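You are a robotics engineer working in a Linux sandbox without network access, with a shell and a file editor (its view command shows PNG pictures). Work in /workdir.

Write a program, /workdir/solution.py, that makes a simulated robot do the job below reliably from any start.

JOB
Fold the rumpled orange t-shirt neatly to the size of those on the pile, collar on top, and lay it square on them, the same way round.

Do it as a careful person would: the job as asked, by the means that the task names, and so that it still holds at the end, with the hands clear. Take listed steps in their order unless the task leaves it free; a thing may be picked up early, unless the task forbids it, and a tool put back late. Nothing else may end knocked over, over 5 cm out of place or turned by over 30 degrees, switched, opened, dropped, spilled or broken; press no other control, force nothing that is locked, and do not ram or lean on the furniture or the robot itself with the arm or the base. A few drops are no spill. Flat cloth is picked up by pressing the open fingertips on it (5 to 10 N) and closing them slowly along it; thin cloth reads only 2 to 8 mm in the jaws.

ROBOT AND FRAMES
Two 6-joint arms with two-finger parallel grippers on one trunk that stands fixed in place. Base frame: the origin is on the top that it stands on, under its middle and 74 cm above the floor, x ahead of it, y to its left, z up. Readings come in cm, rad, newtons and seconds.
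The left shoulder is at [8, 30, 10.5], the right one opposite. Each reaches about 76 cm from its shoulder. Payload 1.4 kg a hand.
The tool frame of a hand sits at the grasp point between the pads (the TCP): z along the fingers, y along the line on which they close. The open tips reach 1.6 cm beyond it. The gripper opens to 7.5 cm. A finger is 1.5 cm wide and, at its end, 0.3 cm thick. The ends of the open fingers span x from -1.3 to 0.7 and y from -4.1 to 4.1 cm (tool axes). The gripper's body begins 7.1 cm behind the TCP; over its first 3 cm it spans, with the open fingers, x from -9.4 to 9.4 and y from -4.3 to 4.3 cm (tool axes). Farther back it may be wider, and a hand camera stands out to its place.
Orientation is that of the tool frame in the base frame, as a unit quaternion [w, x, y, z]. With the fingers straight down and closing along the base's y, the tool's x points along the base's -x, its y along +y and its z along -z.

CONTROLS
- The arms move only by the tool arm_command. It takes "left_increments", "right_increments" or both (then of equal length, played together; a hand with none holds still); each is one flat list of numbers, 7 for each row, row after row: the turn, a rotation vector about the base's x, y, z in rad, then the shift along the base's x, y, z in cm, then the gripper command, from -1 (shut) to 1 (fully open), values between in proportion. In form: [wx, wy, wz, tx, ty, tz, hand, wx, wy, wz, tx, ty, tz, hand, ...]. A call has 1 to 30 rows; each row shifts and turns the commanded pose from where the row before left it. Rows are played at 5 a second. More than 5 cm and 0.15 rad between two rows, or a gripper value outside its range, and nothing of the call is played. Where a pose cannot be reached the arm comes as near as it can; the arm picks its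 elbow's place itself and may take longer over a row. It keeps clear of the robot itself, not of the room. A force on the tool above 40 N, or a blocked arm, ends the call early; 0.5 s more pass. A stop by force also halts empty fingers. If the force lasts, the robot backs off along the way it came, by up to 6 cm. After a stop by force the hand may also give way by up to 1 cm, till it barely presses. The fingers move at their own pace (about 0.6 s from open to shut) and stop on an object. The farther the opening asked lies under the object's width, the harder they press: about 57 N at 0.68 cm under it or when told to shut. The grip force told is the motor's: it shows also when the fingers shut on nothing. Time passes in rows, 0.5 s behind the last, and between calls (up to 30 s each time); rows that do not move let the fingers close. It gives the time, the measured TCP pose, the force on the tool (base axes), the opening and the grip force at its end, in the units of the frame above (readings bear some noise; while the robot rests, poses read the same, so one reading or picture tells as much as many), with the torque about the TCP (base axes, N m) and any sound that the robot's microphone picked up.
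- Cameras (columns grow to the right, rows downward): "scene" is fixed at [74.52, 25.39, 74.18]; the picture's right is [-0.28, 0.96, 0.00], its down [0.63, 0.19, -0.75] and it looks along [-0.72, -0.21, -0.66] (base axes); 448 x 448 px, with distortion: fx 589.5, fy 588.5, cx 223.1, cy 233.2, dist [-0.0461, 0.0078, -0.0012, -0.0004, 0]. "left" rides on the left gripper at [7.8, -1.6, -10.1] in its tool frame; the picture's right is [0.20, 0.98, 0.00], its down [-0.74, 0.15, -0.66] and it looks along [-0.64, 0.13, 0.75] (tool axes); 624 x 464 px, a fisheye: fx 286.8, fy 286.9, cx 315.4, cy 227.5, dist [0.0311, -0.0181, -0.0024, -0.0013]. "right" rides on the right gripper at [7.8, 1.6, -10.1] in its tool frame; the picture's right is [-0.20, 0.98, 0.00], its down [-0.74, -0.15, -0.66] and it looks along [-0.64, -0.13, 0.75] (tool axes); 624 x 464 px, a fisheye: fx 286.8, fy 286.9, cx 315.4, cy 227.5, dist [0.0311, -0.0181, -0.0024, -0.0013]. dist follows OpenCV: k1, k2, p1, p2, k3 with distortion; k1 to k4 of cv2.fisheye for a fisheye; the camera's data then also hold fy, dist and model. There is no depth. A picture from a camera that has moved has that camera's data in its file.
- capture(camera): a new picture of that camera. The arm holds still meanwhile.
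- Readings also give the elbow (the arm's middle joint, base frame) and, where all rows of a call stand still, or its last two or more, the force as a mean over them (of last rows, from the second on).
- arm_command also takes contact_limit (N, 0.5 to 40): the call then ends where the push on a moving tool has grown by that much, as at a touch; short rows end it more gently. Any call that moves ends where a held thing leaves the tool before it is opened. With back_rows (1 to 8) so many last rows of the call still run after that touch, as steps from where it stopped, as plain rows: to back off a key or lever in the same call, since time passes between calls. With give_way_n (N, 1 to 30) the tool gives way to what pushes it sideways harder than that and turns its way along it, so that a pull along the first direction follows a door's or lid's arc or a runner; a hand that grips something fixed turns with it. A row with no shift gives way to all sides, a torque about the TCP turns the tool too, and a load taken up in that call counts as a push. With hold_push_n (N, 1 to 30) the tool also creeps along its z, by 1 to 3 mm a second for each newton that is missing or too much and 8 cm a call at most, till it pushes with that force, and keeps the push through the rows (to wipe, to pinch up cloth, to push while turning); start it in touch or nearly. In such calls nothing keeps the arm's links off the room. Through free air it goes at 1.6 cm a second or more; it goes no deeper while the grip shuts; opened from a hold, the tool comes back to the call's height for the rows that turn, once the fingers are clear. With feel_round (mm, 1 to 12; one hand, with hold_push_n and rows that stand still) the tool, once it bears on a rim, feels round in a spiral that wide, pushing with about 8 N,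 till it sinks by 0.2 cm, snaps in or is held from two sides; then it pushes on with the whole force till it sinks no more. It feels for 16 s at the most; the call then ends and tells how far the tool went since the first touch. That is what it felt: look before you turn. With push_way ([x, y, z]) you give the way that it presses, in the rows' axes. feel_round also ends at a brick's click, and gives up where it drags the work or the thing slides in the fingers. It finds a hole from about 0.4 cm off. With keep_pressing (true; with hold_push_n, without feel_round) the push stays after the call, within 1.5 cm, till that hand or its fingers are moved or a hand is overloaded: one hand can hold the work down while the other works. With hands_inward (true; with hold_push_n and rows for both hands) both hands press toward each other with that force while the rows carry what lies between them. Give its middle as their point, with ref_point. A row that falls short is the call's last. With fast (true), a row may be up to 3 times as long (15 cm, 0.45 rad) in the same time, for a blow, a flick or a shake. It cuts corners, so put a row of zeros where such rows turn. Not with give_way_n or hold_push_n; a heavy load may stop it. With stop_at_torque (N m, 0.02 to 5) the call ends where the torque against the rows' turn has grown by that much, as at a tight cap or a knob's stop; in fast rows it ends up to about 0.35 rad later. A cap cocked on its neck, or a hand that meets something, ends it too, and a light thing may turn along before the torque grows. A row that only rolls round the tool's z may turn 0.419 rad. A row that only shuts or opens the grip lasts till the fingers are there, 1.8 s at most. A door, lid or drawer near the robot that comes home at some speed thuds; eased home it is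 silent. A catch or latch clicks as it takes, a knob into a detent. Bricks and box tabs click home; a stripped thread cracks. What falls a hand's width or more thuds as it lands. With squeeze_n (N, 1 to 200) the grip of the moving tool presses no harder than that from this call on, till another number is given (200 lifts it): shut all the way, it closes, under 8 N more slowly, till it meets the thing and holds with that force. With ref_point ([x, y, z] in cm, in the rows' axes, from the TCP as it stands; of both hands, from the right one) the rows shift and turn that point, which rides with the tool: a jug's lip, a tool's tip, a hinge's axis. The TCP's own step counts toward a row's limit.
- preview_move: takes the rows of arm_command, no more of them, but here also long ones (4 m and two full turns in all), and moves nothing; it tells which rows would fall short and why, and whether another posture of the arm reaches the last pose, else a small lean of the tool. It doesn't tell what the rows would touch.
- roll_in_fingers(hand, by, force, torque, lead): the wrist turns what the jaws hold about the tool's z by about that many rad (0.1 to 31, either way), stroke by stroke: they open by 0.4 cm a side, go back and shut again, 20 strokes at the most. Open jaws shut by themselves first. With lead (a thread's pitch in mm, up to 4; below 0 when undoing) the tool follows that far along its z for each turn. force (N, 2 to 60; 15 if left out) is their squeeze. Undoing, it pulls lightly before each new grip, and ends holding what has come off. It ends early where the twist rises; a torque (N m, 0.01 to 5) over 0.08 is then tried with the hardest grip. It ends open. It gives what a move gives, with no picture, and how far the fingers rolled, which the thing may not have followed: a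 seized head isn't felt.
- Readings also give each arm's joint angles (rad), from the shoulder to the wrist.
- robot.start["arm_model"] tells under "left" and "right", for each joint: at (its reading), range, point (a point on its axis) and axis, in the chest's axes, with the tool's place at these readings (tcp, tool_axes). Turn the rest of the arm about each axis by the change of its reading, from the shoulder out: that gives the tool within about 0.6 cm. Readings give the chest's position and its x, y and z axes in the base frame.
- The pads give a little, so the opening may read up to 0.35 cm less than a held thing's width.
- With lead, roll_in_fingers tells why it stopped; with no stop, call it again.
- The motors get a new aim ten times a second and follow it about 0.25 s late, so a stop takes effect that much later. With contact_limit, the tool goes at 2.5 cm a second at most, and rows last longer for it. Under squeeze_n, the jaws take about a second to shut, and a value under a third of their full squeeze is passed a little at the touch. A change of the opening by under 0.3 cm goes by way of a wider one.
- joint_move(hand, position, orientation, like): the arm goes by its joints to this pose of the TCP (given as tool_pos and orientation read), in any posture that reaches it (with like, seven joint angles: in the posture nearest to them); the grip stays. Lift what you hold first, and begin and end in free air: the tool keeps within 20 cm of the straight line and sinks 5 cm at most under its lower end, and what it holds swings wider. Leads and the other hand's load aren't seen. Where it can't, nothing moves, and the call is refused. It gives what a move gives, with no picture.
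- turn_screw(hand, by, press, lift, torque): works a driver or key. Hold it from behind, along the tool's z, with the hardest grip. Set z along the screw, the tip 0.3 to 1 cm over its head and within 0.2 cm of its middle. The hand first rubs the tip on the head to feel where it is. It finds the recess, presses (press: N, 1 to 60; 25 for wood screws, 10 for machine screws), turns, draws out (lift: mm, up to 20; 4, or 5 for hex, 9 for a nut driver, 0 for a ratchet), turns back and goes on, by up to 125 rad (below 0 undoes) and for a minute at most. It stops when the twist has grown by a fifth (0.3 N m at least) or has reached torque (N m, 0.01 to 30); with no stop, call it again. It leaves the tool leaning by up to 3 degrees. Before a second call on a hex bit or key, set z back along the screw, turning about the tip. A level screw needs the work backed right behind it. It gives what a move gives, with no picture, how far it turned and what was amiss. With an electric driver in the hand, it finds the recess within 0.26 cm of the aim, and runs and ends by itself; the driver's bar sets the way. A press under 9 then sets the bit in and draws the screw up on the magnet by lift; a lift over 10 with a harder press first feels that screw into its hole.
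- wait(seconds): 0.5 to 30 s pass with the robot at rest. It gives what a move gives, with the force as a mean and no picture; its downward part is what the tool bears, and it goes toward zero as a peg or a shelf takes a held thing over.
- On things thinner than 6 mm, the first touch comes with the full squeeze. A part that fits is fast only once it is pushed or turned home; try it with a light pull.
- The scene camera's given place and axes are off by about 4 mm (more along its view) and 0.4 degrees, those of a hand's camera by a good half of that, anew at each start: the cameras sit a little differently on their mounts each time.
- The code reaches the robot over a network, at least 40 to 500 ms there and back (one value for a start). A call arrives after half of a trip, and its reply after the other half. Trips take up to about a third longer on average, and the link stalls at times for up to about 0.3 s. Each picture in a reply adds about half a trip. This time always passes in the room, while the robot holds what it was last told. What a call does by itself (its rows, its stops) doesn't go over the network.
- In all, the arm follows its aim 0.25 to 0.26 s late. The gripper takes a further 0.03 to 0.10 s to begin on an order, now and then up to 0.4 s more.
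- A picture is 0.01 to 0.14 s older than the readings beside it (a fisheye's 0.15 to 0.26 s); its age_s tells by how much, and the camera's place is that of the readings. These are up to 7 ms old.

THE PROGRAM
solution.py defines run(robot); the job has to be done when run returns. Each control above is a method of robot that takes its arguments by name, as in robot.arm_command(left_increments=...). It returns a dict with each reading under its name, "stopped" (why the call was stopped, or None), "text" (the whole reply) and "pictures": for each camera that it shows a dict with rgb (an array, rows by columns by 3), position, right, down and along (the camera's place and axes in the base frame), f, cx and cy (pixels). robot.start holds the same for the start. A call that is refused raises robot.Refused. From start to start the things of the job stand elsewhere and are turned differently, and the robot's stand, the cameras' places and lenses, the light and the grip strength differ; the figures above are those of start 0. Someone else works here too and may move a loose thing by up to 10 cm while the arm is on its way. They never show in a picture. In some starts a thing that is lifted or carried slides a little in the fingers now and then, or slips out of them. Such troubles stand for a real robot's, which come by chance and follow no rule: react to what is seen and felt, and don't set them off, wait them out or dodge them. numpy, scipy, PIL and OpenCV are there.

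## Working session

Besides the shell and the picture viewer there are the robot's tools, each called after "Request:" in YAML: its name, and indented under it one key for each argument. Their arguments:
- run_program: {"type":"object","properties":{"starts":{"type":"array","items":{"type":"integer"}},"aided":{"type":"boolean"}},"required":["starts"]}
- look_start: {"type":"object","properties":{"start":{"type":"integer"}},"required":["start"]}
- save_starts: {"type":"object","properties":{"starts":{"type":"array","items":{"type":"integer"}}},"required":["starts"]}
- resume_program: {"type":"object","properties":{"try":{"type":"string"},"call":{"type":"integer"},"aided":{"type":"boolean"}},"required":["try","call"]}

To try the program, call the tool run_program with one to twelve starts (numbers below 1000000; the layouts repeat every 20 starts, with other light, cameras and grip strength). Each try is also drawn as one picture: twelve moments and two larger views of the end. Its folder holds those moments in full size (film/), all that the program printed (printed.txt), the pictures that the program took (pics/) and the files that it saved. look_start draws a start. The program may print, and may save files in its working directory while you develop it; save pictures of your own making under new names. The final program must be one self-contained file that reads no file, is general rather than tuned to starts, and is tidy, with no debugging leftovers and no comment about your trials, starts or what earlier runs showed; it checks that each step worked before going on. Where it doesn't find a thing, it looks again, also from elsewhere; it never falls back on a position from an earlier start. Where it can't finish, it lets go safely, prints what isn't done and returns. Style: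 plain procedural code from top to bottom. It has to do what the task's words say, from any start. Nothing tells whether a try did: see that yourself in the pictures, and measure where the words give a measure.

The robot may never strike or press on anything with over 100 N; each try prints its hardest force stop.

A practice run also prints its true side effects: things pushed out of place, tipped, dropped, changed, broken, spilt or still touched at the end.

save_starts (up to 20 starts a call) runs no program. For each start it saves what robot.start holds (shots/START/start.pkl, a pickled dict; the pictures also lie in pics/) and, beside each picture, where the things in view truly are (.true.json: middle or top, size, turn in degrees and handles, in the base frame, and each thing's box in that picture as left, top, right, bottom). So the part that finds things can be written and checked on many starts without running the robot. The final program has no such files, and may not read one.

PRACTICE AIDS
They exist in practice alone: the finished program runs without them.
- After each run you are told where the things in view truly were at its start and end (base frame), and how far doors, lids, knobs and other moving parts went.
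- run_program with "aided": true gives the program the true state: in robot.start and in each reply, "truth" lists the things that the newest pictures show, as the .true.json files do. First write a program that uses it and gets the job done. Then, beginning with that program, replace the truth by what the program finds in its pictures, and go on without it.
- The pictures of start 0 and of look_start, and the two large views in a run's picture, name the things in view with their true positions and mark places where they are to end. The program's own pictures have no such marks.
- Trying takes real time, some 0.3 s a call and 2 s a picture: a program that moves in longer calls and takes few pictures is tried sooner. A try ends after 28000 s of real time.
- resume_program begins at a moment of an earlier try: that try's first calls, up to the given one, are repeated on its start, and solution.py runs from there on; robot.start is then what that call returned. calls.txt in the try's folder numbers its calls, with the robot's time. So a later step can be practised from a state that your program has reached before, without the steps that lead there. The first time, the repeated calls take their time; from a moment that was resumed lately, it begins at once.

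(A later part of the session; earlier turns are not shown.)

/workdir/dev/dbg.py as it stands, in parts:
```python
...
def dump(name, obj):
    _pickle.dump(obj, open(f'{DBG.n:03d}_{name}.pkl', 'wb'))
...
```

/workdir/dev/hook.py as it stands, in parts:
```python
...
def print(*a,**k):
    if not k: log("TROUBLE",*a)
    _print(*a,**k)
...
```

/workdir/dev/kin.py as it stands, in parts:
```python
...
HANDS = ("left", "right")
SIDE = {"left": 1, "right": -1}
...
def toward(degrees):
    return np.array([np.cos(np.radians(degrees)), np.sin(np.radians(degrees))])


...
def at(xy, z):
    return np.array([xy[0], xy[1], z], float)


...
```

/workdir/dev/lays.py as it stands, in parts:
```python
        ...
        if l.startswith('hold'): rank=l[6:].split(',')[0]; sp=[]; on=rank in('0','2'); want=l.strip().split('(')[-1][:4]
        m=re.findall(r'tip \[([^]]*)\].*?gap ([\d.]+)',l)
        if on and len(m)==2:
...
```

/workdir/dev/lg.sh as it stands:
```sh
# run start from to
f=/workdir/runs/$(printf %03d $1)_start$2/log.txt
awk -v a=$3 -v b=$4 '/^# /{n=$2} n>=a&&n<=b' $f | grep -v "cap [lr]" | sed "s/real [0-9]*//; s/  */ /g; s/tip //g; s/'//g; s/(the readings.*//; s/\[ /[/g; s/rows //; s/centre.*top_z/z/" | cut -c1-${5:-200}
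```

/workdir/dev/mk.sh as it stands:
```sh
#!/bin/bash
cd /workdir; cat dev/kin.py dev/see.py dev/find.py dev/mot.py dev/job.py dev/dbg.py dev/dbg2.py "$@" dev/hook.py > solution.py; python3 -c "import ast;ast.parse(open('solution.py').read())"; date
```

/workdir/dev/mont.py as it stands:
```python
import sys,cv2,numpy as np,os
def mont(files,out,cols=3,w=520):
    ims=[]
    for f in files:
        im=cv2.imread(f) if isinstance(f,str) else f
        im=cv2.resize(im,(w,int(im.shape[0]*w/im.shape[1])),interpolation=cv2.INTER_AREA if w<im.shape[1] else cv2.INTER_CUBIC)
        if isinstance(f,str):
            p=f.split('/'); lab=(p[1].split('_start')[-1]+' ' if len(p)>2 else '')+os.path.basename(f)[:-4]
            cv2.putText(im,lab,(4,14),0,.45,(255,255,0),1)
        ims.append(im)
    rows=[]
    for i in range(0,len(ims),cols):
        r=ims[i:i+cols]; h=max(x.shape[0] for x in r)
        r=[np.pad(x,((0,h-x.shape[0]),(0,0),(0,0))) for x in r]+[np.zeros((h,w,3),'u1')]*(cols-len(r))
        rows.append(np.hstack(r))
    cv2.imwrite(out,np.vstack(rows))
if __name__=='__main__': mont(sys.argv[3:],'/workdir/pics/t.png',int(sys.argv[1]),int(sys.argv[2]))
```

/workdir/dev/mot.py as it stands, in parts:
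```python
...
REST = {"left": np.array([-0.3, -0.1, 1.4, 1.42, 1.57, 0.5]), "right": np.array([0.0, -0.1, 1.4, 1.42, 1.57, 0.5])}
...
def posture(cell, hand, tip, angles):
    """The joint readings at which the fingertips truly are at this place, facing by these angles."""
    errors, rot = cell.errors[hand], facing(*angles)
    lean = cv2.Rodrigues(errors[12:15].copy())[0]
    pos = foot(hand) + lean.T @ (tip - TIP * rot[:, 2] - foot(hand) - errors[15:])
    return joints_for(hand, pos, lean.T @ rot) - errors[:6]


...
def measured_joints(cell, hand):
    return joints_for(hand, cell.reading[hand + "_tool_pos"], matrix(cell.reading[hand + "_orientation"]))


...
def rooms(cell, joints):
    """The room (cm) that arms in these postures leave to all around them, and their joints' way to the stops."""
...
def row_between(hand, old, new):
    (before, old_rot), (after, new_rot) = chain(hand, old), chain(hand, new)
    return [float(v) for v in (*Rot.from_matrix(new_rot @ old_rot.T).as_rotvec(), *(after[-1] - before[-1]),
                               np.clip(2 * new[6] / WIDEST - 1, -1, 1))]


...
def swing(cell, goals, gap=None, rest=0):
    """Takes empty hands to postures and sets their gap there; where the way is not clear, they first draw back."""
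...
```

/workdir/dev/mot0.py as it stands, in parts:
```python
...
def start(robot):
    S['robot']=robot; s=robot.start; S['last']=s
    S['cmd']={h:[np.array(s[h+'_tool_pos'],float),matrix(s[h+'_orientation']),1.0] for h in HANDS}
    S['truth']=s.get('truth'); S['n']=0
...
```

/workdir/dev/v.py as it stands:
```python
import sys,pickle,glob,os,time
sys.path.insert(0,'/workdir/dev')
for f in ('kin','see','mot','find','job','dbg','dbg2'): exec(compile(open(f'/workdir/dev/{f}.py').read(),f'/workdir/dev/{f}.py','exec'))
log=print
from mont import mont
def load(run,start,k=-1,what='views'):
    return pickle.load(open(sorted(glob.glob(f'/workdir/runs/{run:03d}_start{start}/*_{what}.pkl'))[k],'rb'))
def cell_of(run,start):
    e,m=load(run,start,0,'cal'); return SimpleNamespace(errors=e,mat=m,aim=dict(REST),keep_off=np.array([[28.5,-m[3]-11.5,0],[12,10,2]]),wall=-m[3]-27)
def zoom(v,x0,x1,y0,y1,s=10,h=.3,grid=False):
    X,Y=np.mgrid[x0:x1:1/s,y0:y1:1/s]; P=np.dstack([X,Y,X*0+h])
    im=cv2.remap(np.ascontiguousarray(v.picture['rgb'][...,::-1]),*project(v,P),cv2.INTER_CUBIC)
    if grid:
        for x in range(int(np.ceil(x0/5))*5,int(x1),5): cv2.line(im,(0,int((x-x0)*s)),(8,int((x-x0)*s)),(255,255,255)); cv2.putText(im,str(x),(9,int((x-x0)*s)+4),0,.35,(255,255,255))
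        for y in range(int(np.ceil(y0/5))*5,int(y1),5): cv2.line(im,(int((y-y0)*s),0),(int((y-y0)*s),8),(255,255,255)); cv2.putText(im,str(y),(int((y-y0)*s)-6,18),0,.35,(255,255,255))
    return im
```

View /workdir/pics/t.png

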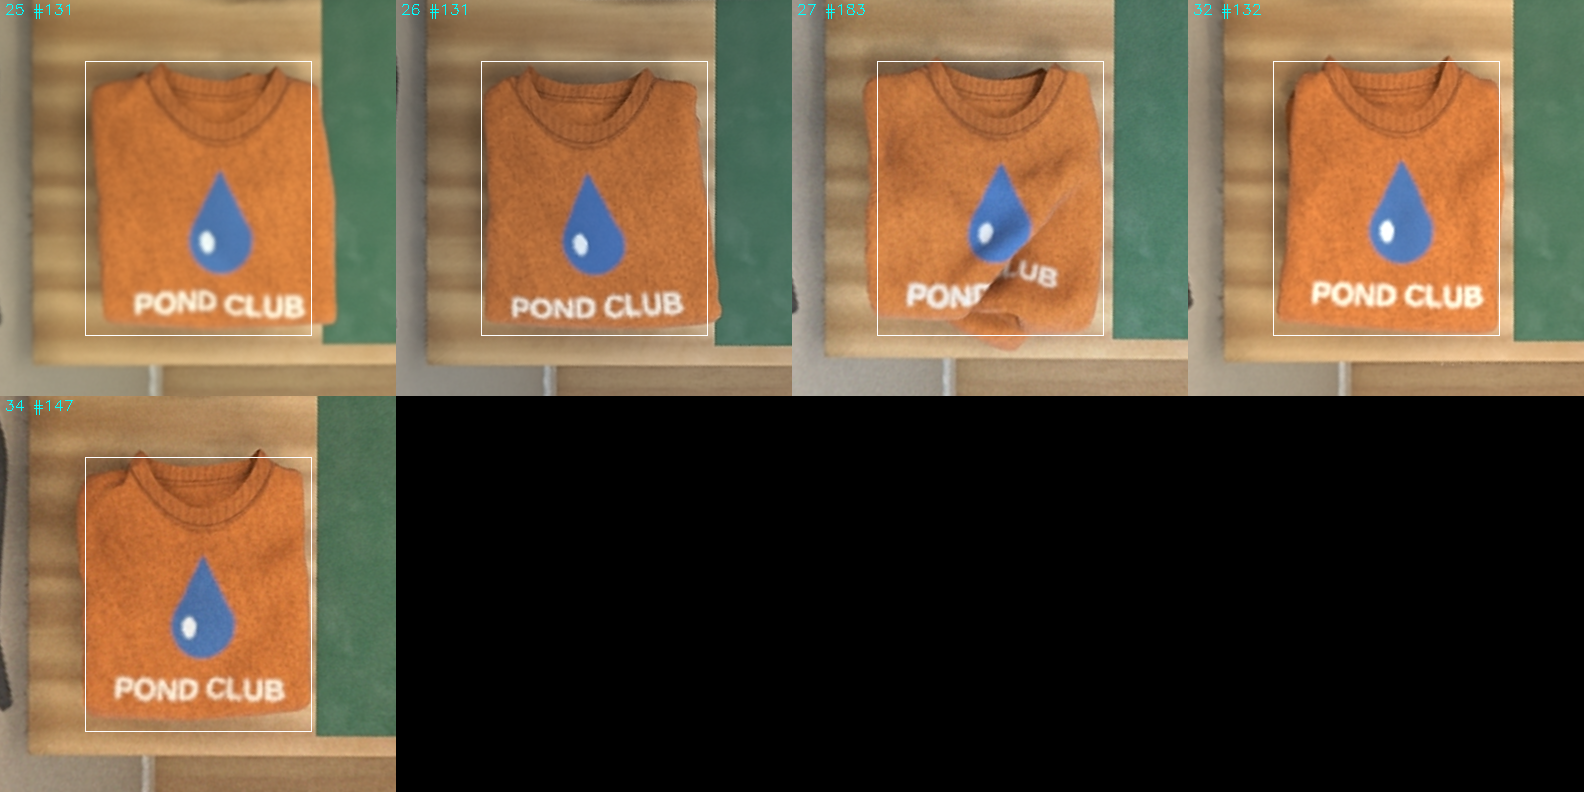

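```bash
cd /workdir; dev/lg.sh 24 33 26 28 420 | tail -3; dev/lg.sh 24 23 49 51 520 | tail -3; dev/lg.sh 24 33 236 238 520 | tail -4;  for s in 23 30; do grep -A9 "== fold_in_half" runs/024_start$s/log.txt | grep -E "^pinch|^block"; done; python3 - <<'EOF'
exec(open('/workdir/dev/v.py').read())
ims=[]
for s,n in ((20,123),(30,121),(36,119)):
    vs=pickle.load(open(f'/workdir/runs/024_start{s}/{n:03d}_views.pkl','rb')); ims+=[zoom(vs[1],8,38,-19,11,12,2.5)]
for s,n in ((20,108),(30,106),(36,104),(23,118),(30,222)):
    ims.append(cv2.resize(cv2.imread(f'/workdir/runs/024_start{s}/{n:03d}_top.jpg')[40:220,260:440],None,fx=2,fy=2))
mont(ims,'/workdir/pics/t.png',4,360)
EOF
```

```text
pinch [array([6.8, 15.2])] [[-30.0, 0.0, 0.0]] 0.0
# 27 t 28.2 16 | l [6.9 15. 9.2] [-29 0 -1] err [0.1 -0.2 0.2] F [1 0 2] gap 3.46
# 28 t 29.4 11 | l [6.7 15. 2.7] [-30 0 -1] err [-0.1 -0.2 3.5] F [1 0 1] gap 3.46 left hand out of reach, approached as far as the arm can: row 3 (row 3: the arm would meet the robots body; short by 0.5 cm and 0.0 rad)
pinch [array([40. , 10.4]), array([6.4, -5.2])] [[-149.0, -1.0, -0.0], [35.0, -26.0, 1.0]] 0.72
# 50 t 101.8 30 | l [40. 10.4 9.6] [-148 -1 1] err [0. 0. 0.6] F [1 -1 1] gap 3.5 | r [6.4 -5. 9.6] [33 -25 3] err [-0. 0.1 0.6] F [1 0 2] gap 3.49
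# 51 t 103.0 11 | l [40.1 10.3 4.5] [-148 -1 1] err [0.1 -0. 6.2] F [1 0 2] gap 3.5 | r [6.4 -5. 5. ] [33 -26 3] err [0.1 0. 6.2] F [0 -1 3] gap 3.49 right hand out of reach, approached as far as the arm can: row 2 (row 2: the arm would meet the robots body; short by 0.6 cm and 0.0 rad)
# 237 t 514.5 17 | l [37.6 28.6 9.6] [-60 22 2] err [-0.2 -0.5 0.6] F [0 0 2] gap 4.97 | r [21. 21.4 9.3] [37 31 1] err [-0.1 -0.6 0.4] F [0 -2 -1] gap 4.96
ROOM -1.3 [((30, 4), -1.3), ((30, 4), 0.1)]
# 238 t 516.6 14 | l [36. 24.8 0.3] [-61 21 1] err [0.2 -0.3 1.7] F [1 1 5] gap 4.98 | r [23. 26.6 1.2] [37 33 1] err [-0.2 0.5 3.5] F [-1 -5 3] gap 4.96 right hand out of reach, approached as far as the arm can: row 6 (row 6: the arm would meet the robots body; short by 0.8 cm and 0.0 rad)
ROOM -1.3 [((30, 4), -1.3), ((30, 4), 0.1)]
block [22.38  6.34] 83.25 [42.79 19.45  0.99  1.01]
pinch [array([33.2, 23.8]), array([16.6, 26.4])] [[-63.0, 31.0, -1.0], [62.0, 23.0, 13.0]] 24.84
block [22.54  6.76] 86.75 [42.96 18.62  0.95  1.04]
pinch [array([32.4, 23.8]), array([15.8, 26.6])] [[-69.0, 34.0, -1.0], [60.0, 22.0, 16.0]] 35.3
block [24.94  6.17] 82.25 [43.07 19.05  1.    0.93]
pinch [array([35.6, 24. ]), array([19.6, 26.4])] [[-55.0, 27.0, -0.0], [77.0, 27.0, 4.0]] 2.93
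block [23.94  6.26] 85.75 [43.05 19.3   1.    0.82]
pinch [array([33.8, 24.4]), array([17., 26.])] [[-76.0, 37.0, -1.0], [136.0, 43.0, 1.0]] 7.03
```

View /workdir/pics/t.png

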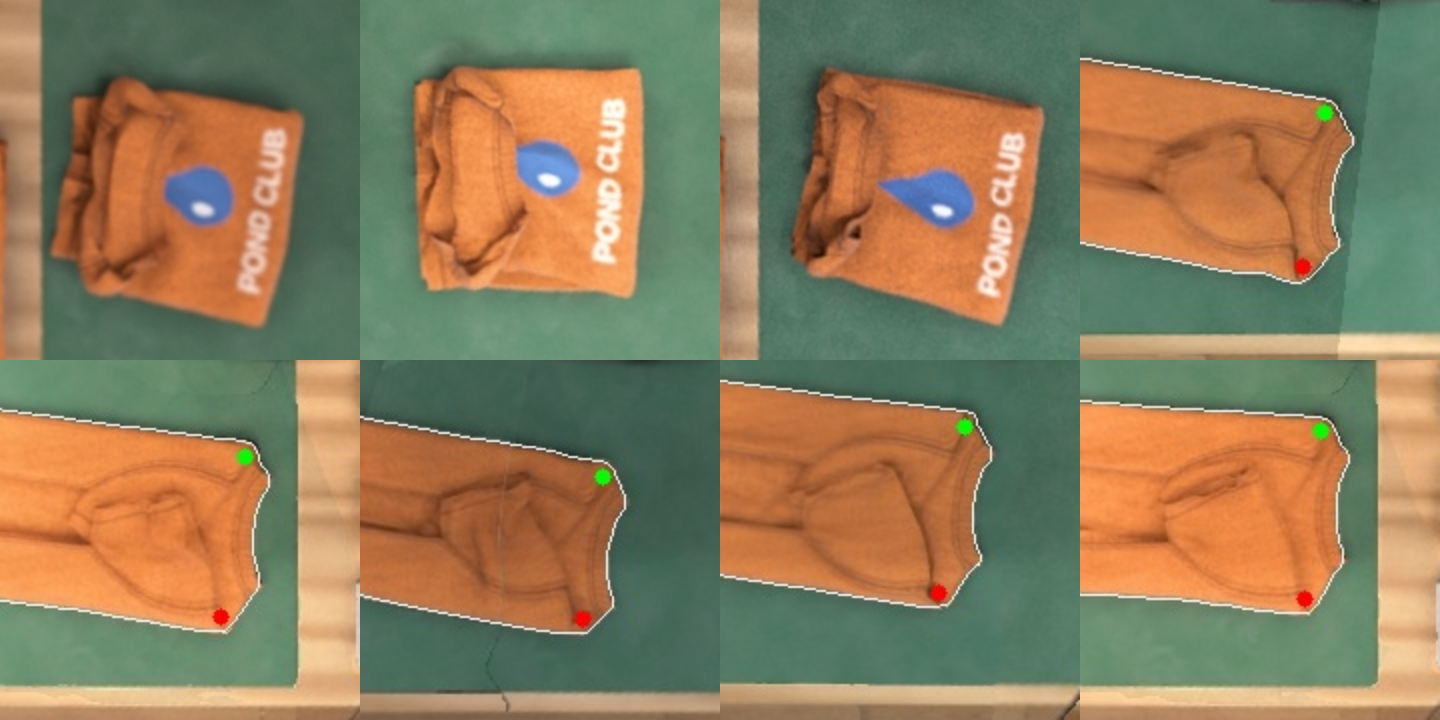

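```bash
cd /workdir; python3 - <<'EOF'
exec(open('/workdir/dev/v.py').read())
import re
ims=[]
for d in sorted(glob.glob('/workdir/runs/02[34]_start*')):
    L=open(d+'/log.txt').read().split('\n')
    for i,l in enumerate(L):
        if l.startswith('== fold_in_half'):
            n=int(l.split()[2]); j=max(k for k in range(i) if L[k].startswith('pinch')); m=int([x for x in L[:j] if x[0]=='#'][-1].split()[1])
            tips=[re.findall(r'tip \[([^]]*)\].*?gap ([\d.]+)',x) for x in L[j:i] if x[0]=='#']
            b=[x for x in L[i:] if x.startswith('block')]; p=[x for x in L[i:] if x.startswith('pinch')]
            if not p: continue
            f=lambda t:' '.join(t.split())
            print(d[-11:].replace('_start',' '),n,'|',f(tips[1][0][0]),tips[1][0][1],'|',f(tips[2][0][0]),tips[2][0][1],'|',f(tips[3][0][0]),tips[3][0][1],'| way',b[0].split(']')[1].split()[0],re.findall(r'array\(([^)]*)\)',p[0]),p[0].split()[-1])
            if (d[-11:],n) in(('024_start23',114),('024_start30',218),('024_start30',102),('024_start25',101),('024_start34',117)): ims.append(cv2.resize(cv2.imread(d+'/%03d_top.jpg'%m)[40:240,250:430],None,fx=2,fy=2))
mont(ims,'/workdir/pics/t.png',5,320)
EOF
```

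```text
/023 1 114 | 38.7 14.6 -0. 0.29 | 49.1 12.3 1.4 0.29 | 25.5 17.2 1.1 0.29 | way 76.75 ['[38.2, 23.2]', '[22.8, 26.8]'] 0.12
023 15 143 | 38.1 14.8 0.1 0.3 | 47.2 12.2 1.2 0.3 | 25.2 16.9 1. 0.3 | way 80.25 ['[35.4, 23.4]', '[20. , 26.6]'] 0.28
023 17 101 | 38.2 15.7 0.2 0.26 | 49.5 12.2 1.1 0.26 | 24.7 17.4 1.1 0.26 | way 79.25 ['[35.4, 24.2]', '[19.4, 25.4]'] 0.15
023 18 115 | 38.6 15.6 0.3 0.36 | 48.8 12.3 1.3 0.36 | 25.7 16.9 1.3 0.32 | way 77.25 ['[36.6, 24.4]', '[22. , 26.2]'] 0.09
023 19 116 | 38.5 15.6 -0. 0.3 | 48.5 12.2 1.2 0.3 | 26.2 16.8 1.2 0.3 | way 74.25 ['[36.4, 25.4]', '[24. , 27.2]'] 0.18
/023 2 115 | 37.9 15.7 0.2 0.25 | 48.9 12.2 1.3 0.25 | 25.5 17.2 1. 0.25 | way 78.75 ['[35.6, 23.6]', '[19.8, 26.2]'] 0.15
/023 5 101 | 39.4 16.4 0. 0.36 | 48.6 12.4 1.4 0.36 | 25.9 16.9 1.1 0.36 | way 77.75 ['[36.2, 24. ]', '[21.4, 26.2]'] 0.16
/023 8 137 | 39. 15.1 -0.1 0.33 | 47.7 12.3 1.3 0.33 | 25.8 16.7 1.1 0.31 | way 80.25 ['[36. , 22.8]', '[21.4, 26.4]'] 0.11
/023 9 101 | 37.8 15.5 0. 0.25 | 48.4 12. 1.3 0.25 | 24.7 17. 1. 0.25 | way 79.25 ['[34.6, 24.2]', '[20. , 26.8]'] 1.54
024 20 104 | 39.5 14.6 0.5 0.3 | 49.2 12.4 1.5 0.3 | 26.7 16.8 1.5 0.28 | way 80.25 ['[36.6, 24.2]', '[21.2, 26.4]'] 0.09
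024 20 222 | 39.8 13.7 0.5 0.3 | 48.6 12.2 1.1 0.3 | 27.2 16.6 1.1 0.29 | way 86.25 ['[34.8, 23.8]', '[18. , 26.2]'] 3.49
024 23 114 | 38.6 14.4 0.2 0.26 | 48. 12. 0.7 0.26 | 25. 16.6 0.8 0.26 | way 83.25 ['[33.2, 23.8]', '[16.6, 26.4]'] 24.84
024 23 176 | 38.1 13.5 0.1 0.28 | 47.3 12.1 0.6 0.28 | 25.8 16.4 0.8 0.28 | way 86.75 ['[32.4, 23.8]', '[15.8, 26.6]'] 35.3
024 24 212 | 38.6 15.2 0.2 0.28 | 49.1 11.8 1.3 0.28 | 25.7 16.6 1.2 0.28 | way 81.25 ['[35.2, 23.6]', '[19.8, 25.8]'] 2.25
024 25 101 | 38. 16.8 0.2 0.33 | 48.3 12.6 1.1 0.32 | 26.1 17.1 1. 0.31 | way 82.25 ['[35.4, 23.4]', '[19.2, 25.6]'] 0.5
024 26 101 | 38.5 15.7 0.4 0.32 | 49. 12.2 1.3 0.32 | 26.2 16.8 1.4 0.32 | way 80.25 ['[35.4, 24.6]', '[21.4, 26.4]'] 0.1
024 27 137 | 38.1 14.4 0.2 0.32 | 48.2 11.8 1.3 0.3 | 25.3 16.8 1.2 0.3 | way 79.75 ['[35.6, 23.2]', '[19.6, 26. ]'] 0.16
024 30 102 | 38.2 14.8 0.2 0.32 | 48.3 12.4 1.4 0.32 | 25.8 17.1 1.1 0.32 | way 82.25 ['[35.6, 24. ]', '[19.6, 26.4]'] 2.93
024 30 218 | 39.2 15.4 0.1 0.3 | 48.2 12.3 1. 0.3 | 26. 16.7 1. 0.3 | way 85.75 ['[33.8, 24.4]', '[17., 26.]'] 7.03
024 32 102 | 37.9 14.7 0.2 0.3 | 48.4 12. 1.3 0.3 | 25.3 16.9 1.2 0.3 | way 77.75 ['[36.6, 23.6]', '[22.6, 26.2]'] 0.1
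024 33 232 | 39.5 15.9 0.1 0.28 | 48.9 12. 1.3 0.28 | 25.8 16.8 1.4 0.28 | way 74.75 ['[35.8, 25.2]', '[23.2, 26. ]'] 0.09
024 34 117 | 38.9 15.9 0.2 0.3 | 48.2 12.5 1.3 0.3 | 25.8 17.2 1.2 0.3 | way 79.25 ['[35.6, 23.4]', '[21.2, 26. ]'] 0.21
024 36 100 | 39.2 16.7 0.3 0.31 | 49.2 12.4 1.2 0.31 | 26.1 17.2 1.3 0.31 | way 79.25 ['[35.8, 24.2]', '[21.6, 26.2]'] 0.11
```

View /workdir/pics/t.png

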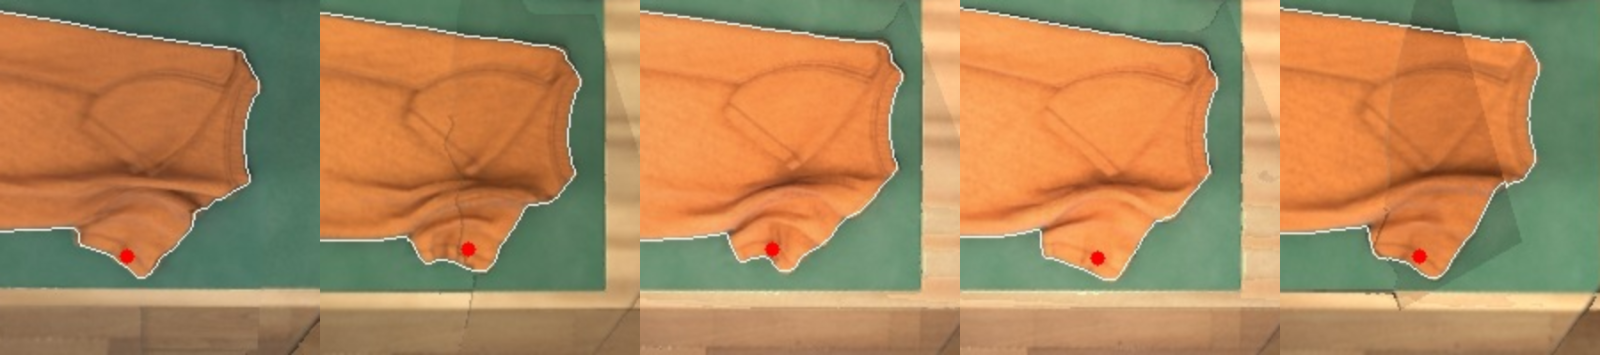

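```bash
cd /workdir; cat > dev/e13.py <<'EOF'

def run(robot):
    import re
    cell = SimpleNamespace(robot=robot, reading=robot.start, errors={name: np.zeros(18) for name in HANDS + ("scene",)},
                           gap={hand: robot.start[hand + "_finger_gap"] for hand in HANDS}, missed=[], pile=None, keep_off=np.zeros((2, 3)), wall=-99)
    cell.aim = {hand: measured_joints(cell, hand) for hand in HANDS}; robot.cell=cell; rng=np.random.default_rng(1); U=rng.uniform; out=[]
    def test(kind,A,B,gap):
        rows={h+'_increments':row_between(h,np.r_[cell.aim[h],gap],np.r_[A[h],gap])+row_between(h,np.r_[A[h],gap],np.r_[B[h],gap]) for h in A}
        try: t=robot.robot.preview_move(**rows)['text']
        except robot.Refused as e: t='REF '+str(e)
        out.append((kind,dict(cell.aim),A,B,t))
    swing(cell,{'left':posture(cell,'left',np.array([40,28,10.]),(-58,20,0)),'right':posture(cell,'right',np.array([22,16,10.]),(35,28,0))},4)
    n=0
    while n<450:
        r=np.array([U(18,28),U(25,29)]); l=r+U(11,15)*toward(U(-18,0)); al=(U(-120,-10),U(0,35),0); ar=(U(10,130),U(22,40),0)
        B={'left':posture(cell,'left',at(l,-1.7),al),'right':posture(cell,'right',at(r,-2.6),ar)}
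        if not -0.5<rooms(cell,B).min(): continue
        A={'left':posture(cell,'left',at(l+[3,4],2),al),'right':posture(cell,'right',at(r+[0,-5],2),ar)}; test('half',A,B,4); n+=1
    for h in HANDS:
        swing(cell,REST); swing(cell,{h:posture(cell,h,np.array([22,8*SIDE[h],10.]),(-40*SIDE[h],0,0))},3.5); n=0
        while n<200:
            p=np.array([U(2,20),U(-8,30)*SIDE[h]]); a=(-U(-10,130)*SIDE[h],U(-25,10),0); B={h:posture(cell,h,at(p,-1.5),a)}
            if not -0.3<rooms(cell,B).min()<4: continue
            test(h,{h:posture(cell,h,at(p+[6,0],3),a)},B,3.5); n+=1
    dump('scan',out)
EOF
dev/mk.sh dev/e13.py
```

```text
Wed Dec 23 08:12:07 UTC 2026
```

Request:
run_program:
  starts: [13]
  aided: true

```text
start 13: the program ran to its end; ended at 311 s after 855 calls; force stops 0; side effects: none; picture: runs/025_start13/film.png
truly, at the start (base frame, cm): orange t-shirt middle [15.3, 7.5, 2.4], its own corners (two of the hem, then the upper outer ends) [[14.1, 10.4, 0.1], [13.2, 8.0, 0.1], [18.2, 3.0, 0.1], [7.0, 8.0, 0.7]], the middle of its top edge [21.3, 8.3, 1.0], 23% lying open; folded orange t-shirt middle [28.5, -27.5, 3.1], turned 91.0 degrees; folded orange t-shirt middle [27.5, -27.9, 1.0], turned 89.0 degrees; cool pack middle [36.2, 50.5, 0.8], turned -179.0 degrees; test strip box middle [24.2, 50.7, 0.9], turned 178.0 degrees; blue mailer left inner wall middle [27.6, 61.5, 0.2], turned to 0.0 degrees (shut 90.0, open 0.0); blue mailer left wall top middle [27.6, 65.1, 0.2], turned to 0.0 degrees (shut 90.0, open 0.0); blue mailer left front ear middle [37.0, 69.8, 0.2], turned to -0.0 degrees (shut 90.0, open 0.0); blue mailer left outer wall middle [27.6, 68.8, 0.2], turned to 0.0 degrees (shut 90.0, open 0.0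)
truly, at the end (base frame, cm): orange t-shirt middle [15.3, 7.5, 2.4], its own corners (two of the hem, then the upper outer ends) [[14.1, 10.4, 0.1], [13.2, 8.0, 0.1], [18.2, 3.0, 0.1], [7.0, 8.0, 0.7]], the middle of its top edge [21.3, 8.3, 1.0], 23% lying open; folded orange t-shirt middle [28.5, -27.5, 3.1], turned 91.0 degrees; folded orange t-shirt middle [27.5, -27.9, 1.0], turned 89.0 degrees; cool pack middle [36.2, 50.5, 0.8], turned -179.0 degrees; test strip box middle [24.2, 50.7, 0.9], turned 178.0 degrees; pond sample flask middle [12.5, 50.5, 1.0], turned -178.0 degrees; blue mailer left inner wall middle [27.6, 61.5, 0.2], turned to 0.0 degrees (shut 90.0, open 0.0); blue mailer left wall top middle [27.6, 65.1, 0.2], turned to 0.0 degrees (shut 90.0, open 0.0); blue mailer left outer wall middle [27.6, 68.8, 0.2], turned to 0.0 degrees (shut 90.0, open 0.0); blue mailer left front ear middle [37.0, 69.8, 0.2], turned to -0.0 degrees (shut 90.0, open 0.0); blue mailer left back ear middle [18.3, 69.8, 0.2], turned to 0.0 degrees (shut 90.0, open 0.0)
truly, parts that move: blue mailer left inner wall turns from 90 (shut) to 0 (open) degrees: 0 at the start, 0 to 0 on the way, 0 at the end; blue mailer left wall top turns from 90 (shut) to 0 (open) degrees: 0 at the start, 0 to 0 on the way, 0 at the end; blue mailer left front ear turns from 90 (shut) to 0 (open) degrees: -0 at the start, -0 to -0 on the way, -0 at the end; blue mailer left outer wall turns from 90 (shut) to 0 (open) degrees: 0 at the start, 0 to 0 on the way, 0 at the end; blue mailer left back ear turns from 90 (shut) to 0 (open) degrees: 0 at the start, 0 to 0 on the way, 0 at the end
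```

```bash
cd /workdir; cat > /tmp/t14.py <<'EOF'
exec(open('/workdir/dev/v.py').read())
import re,collections
S=load(25,13,0,'scan')
c=collections.Counter((k,re.sub(r'[\d]+\.\d+','#',t)[:210]) for k,_,A,B,t in S)
for k,v in c.most_common(9): print(v,k)
EOF
python3 /tmp/t14.py
```

```text
417 ('half', 'every row is in reach')
181 ('left', 'every row is in reach')
181 ('right', 'every row is in reach')
12 ('half', "right hand would fall short: row 2 (row 2: the arm would meet the robot's body; short by # cm and # rad; no clear posture reaches the last pose from here; it does with the tool turned by [#, #, #] rad about the")
9 ('left', "left hand would fall short: row 2 (row 2: the arm would meet the robot's body; short by # cm and # rad; no clear posture reaches the last pose from here; it does with the tool turned by [#, #, #] rad about the ")
8 ('half', 'left hand would fall short: row 1, 2 (row 1: joint 6 at its end (1 is at the shoulder); short by # cm and # rad; another posture of the arm reaches the last pose)')
6 ('half', 'left hand would fall short: row 1 (row 1: joint 6 at its end (1 is at the shoulder); short by # cm and # rad; another posture of the arm reaches the last pose)')
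5 ('left', 'left hand would fall short: row 1 (row 1: joint 4 at its end (1 is at the shoulder); short by # cm and # rad; another posture of the arm reaches the last pose)')
5 ('right', 'right hand would fall short: row 1 (row 1: joint 4 at its end (1 is at the shoulder); short by # cm and # rad; another posture of the arm reaches the last pose)')
```

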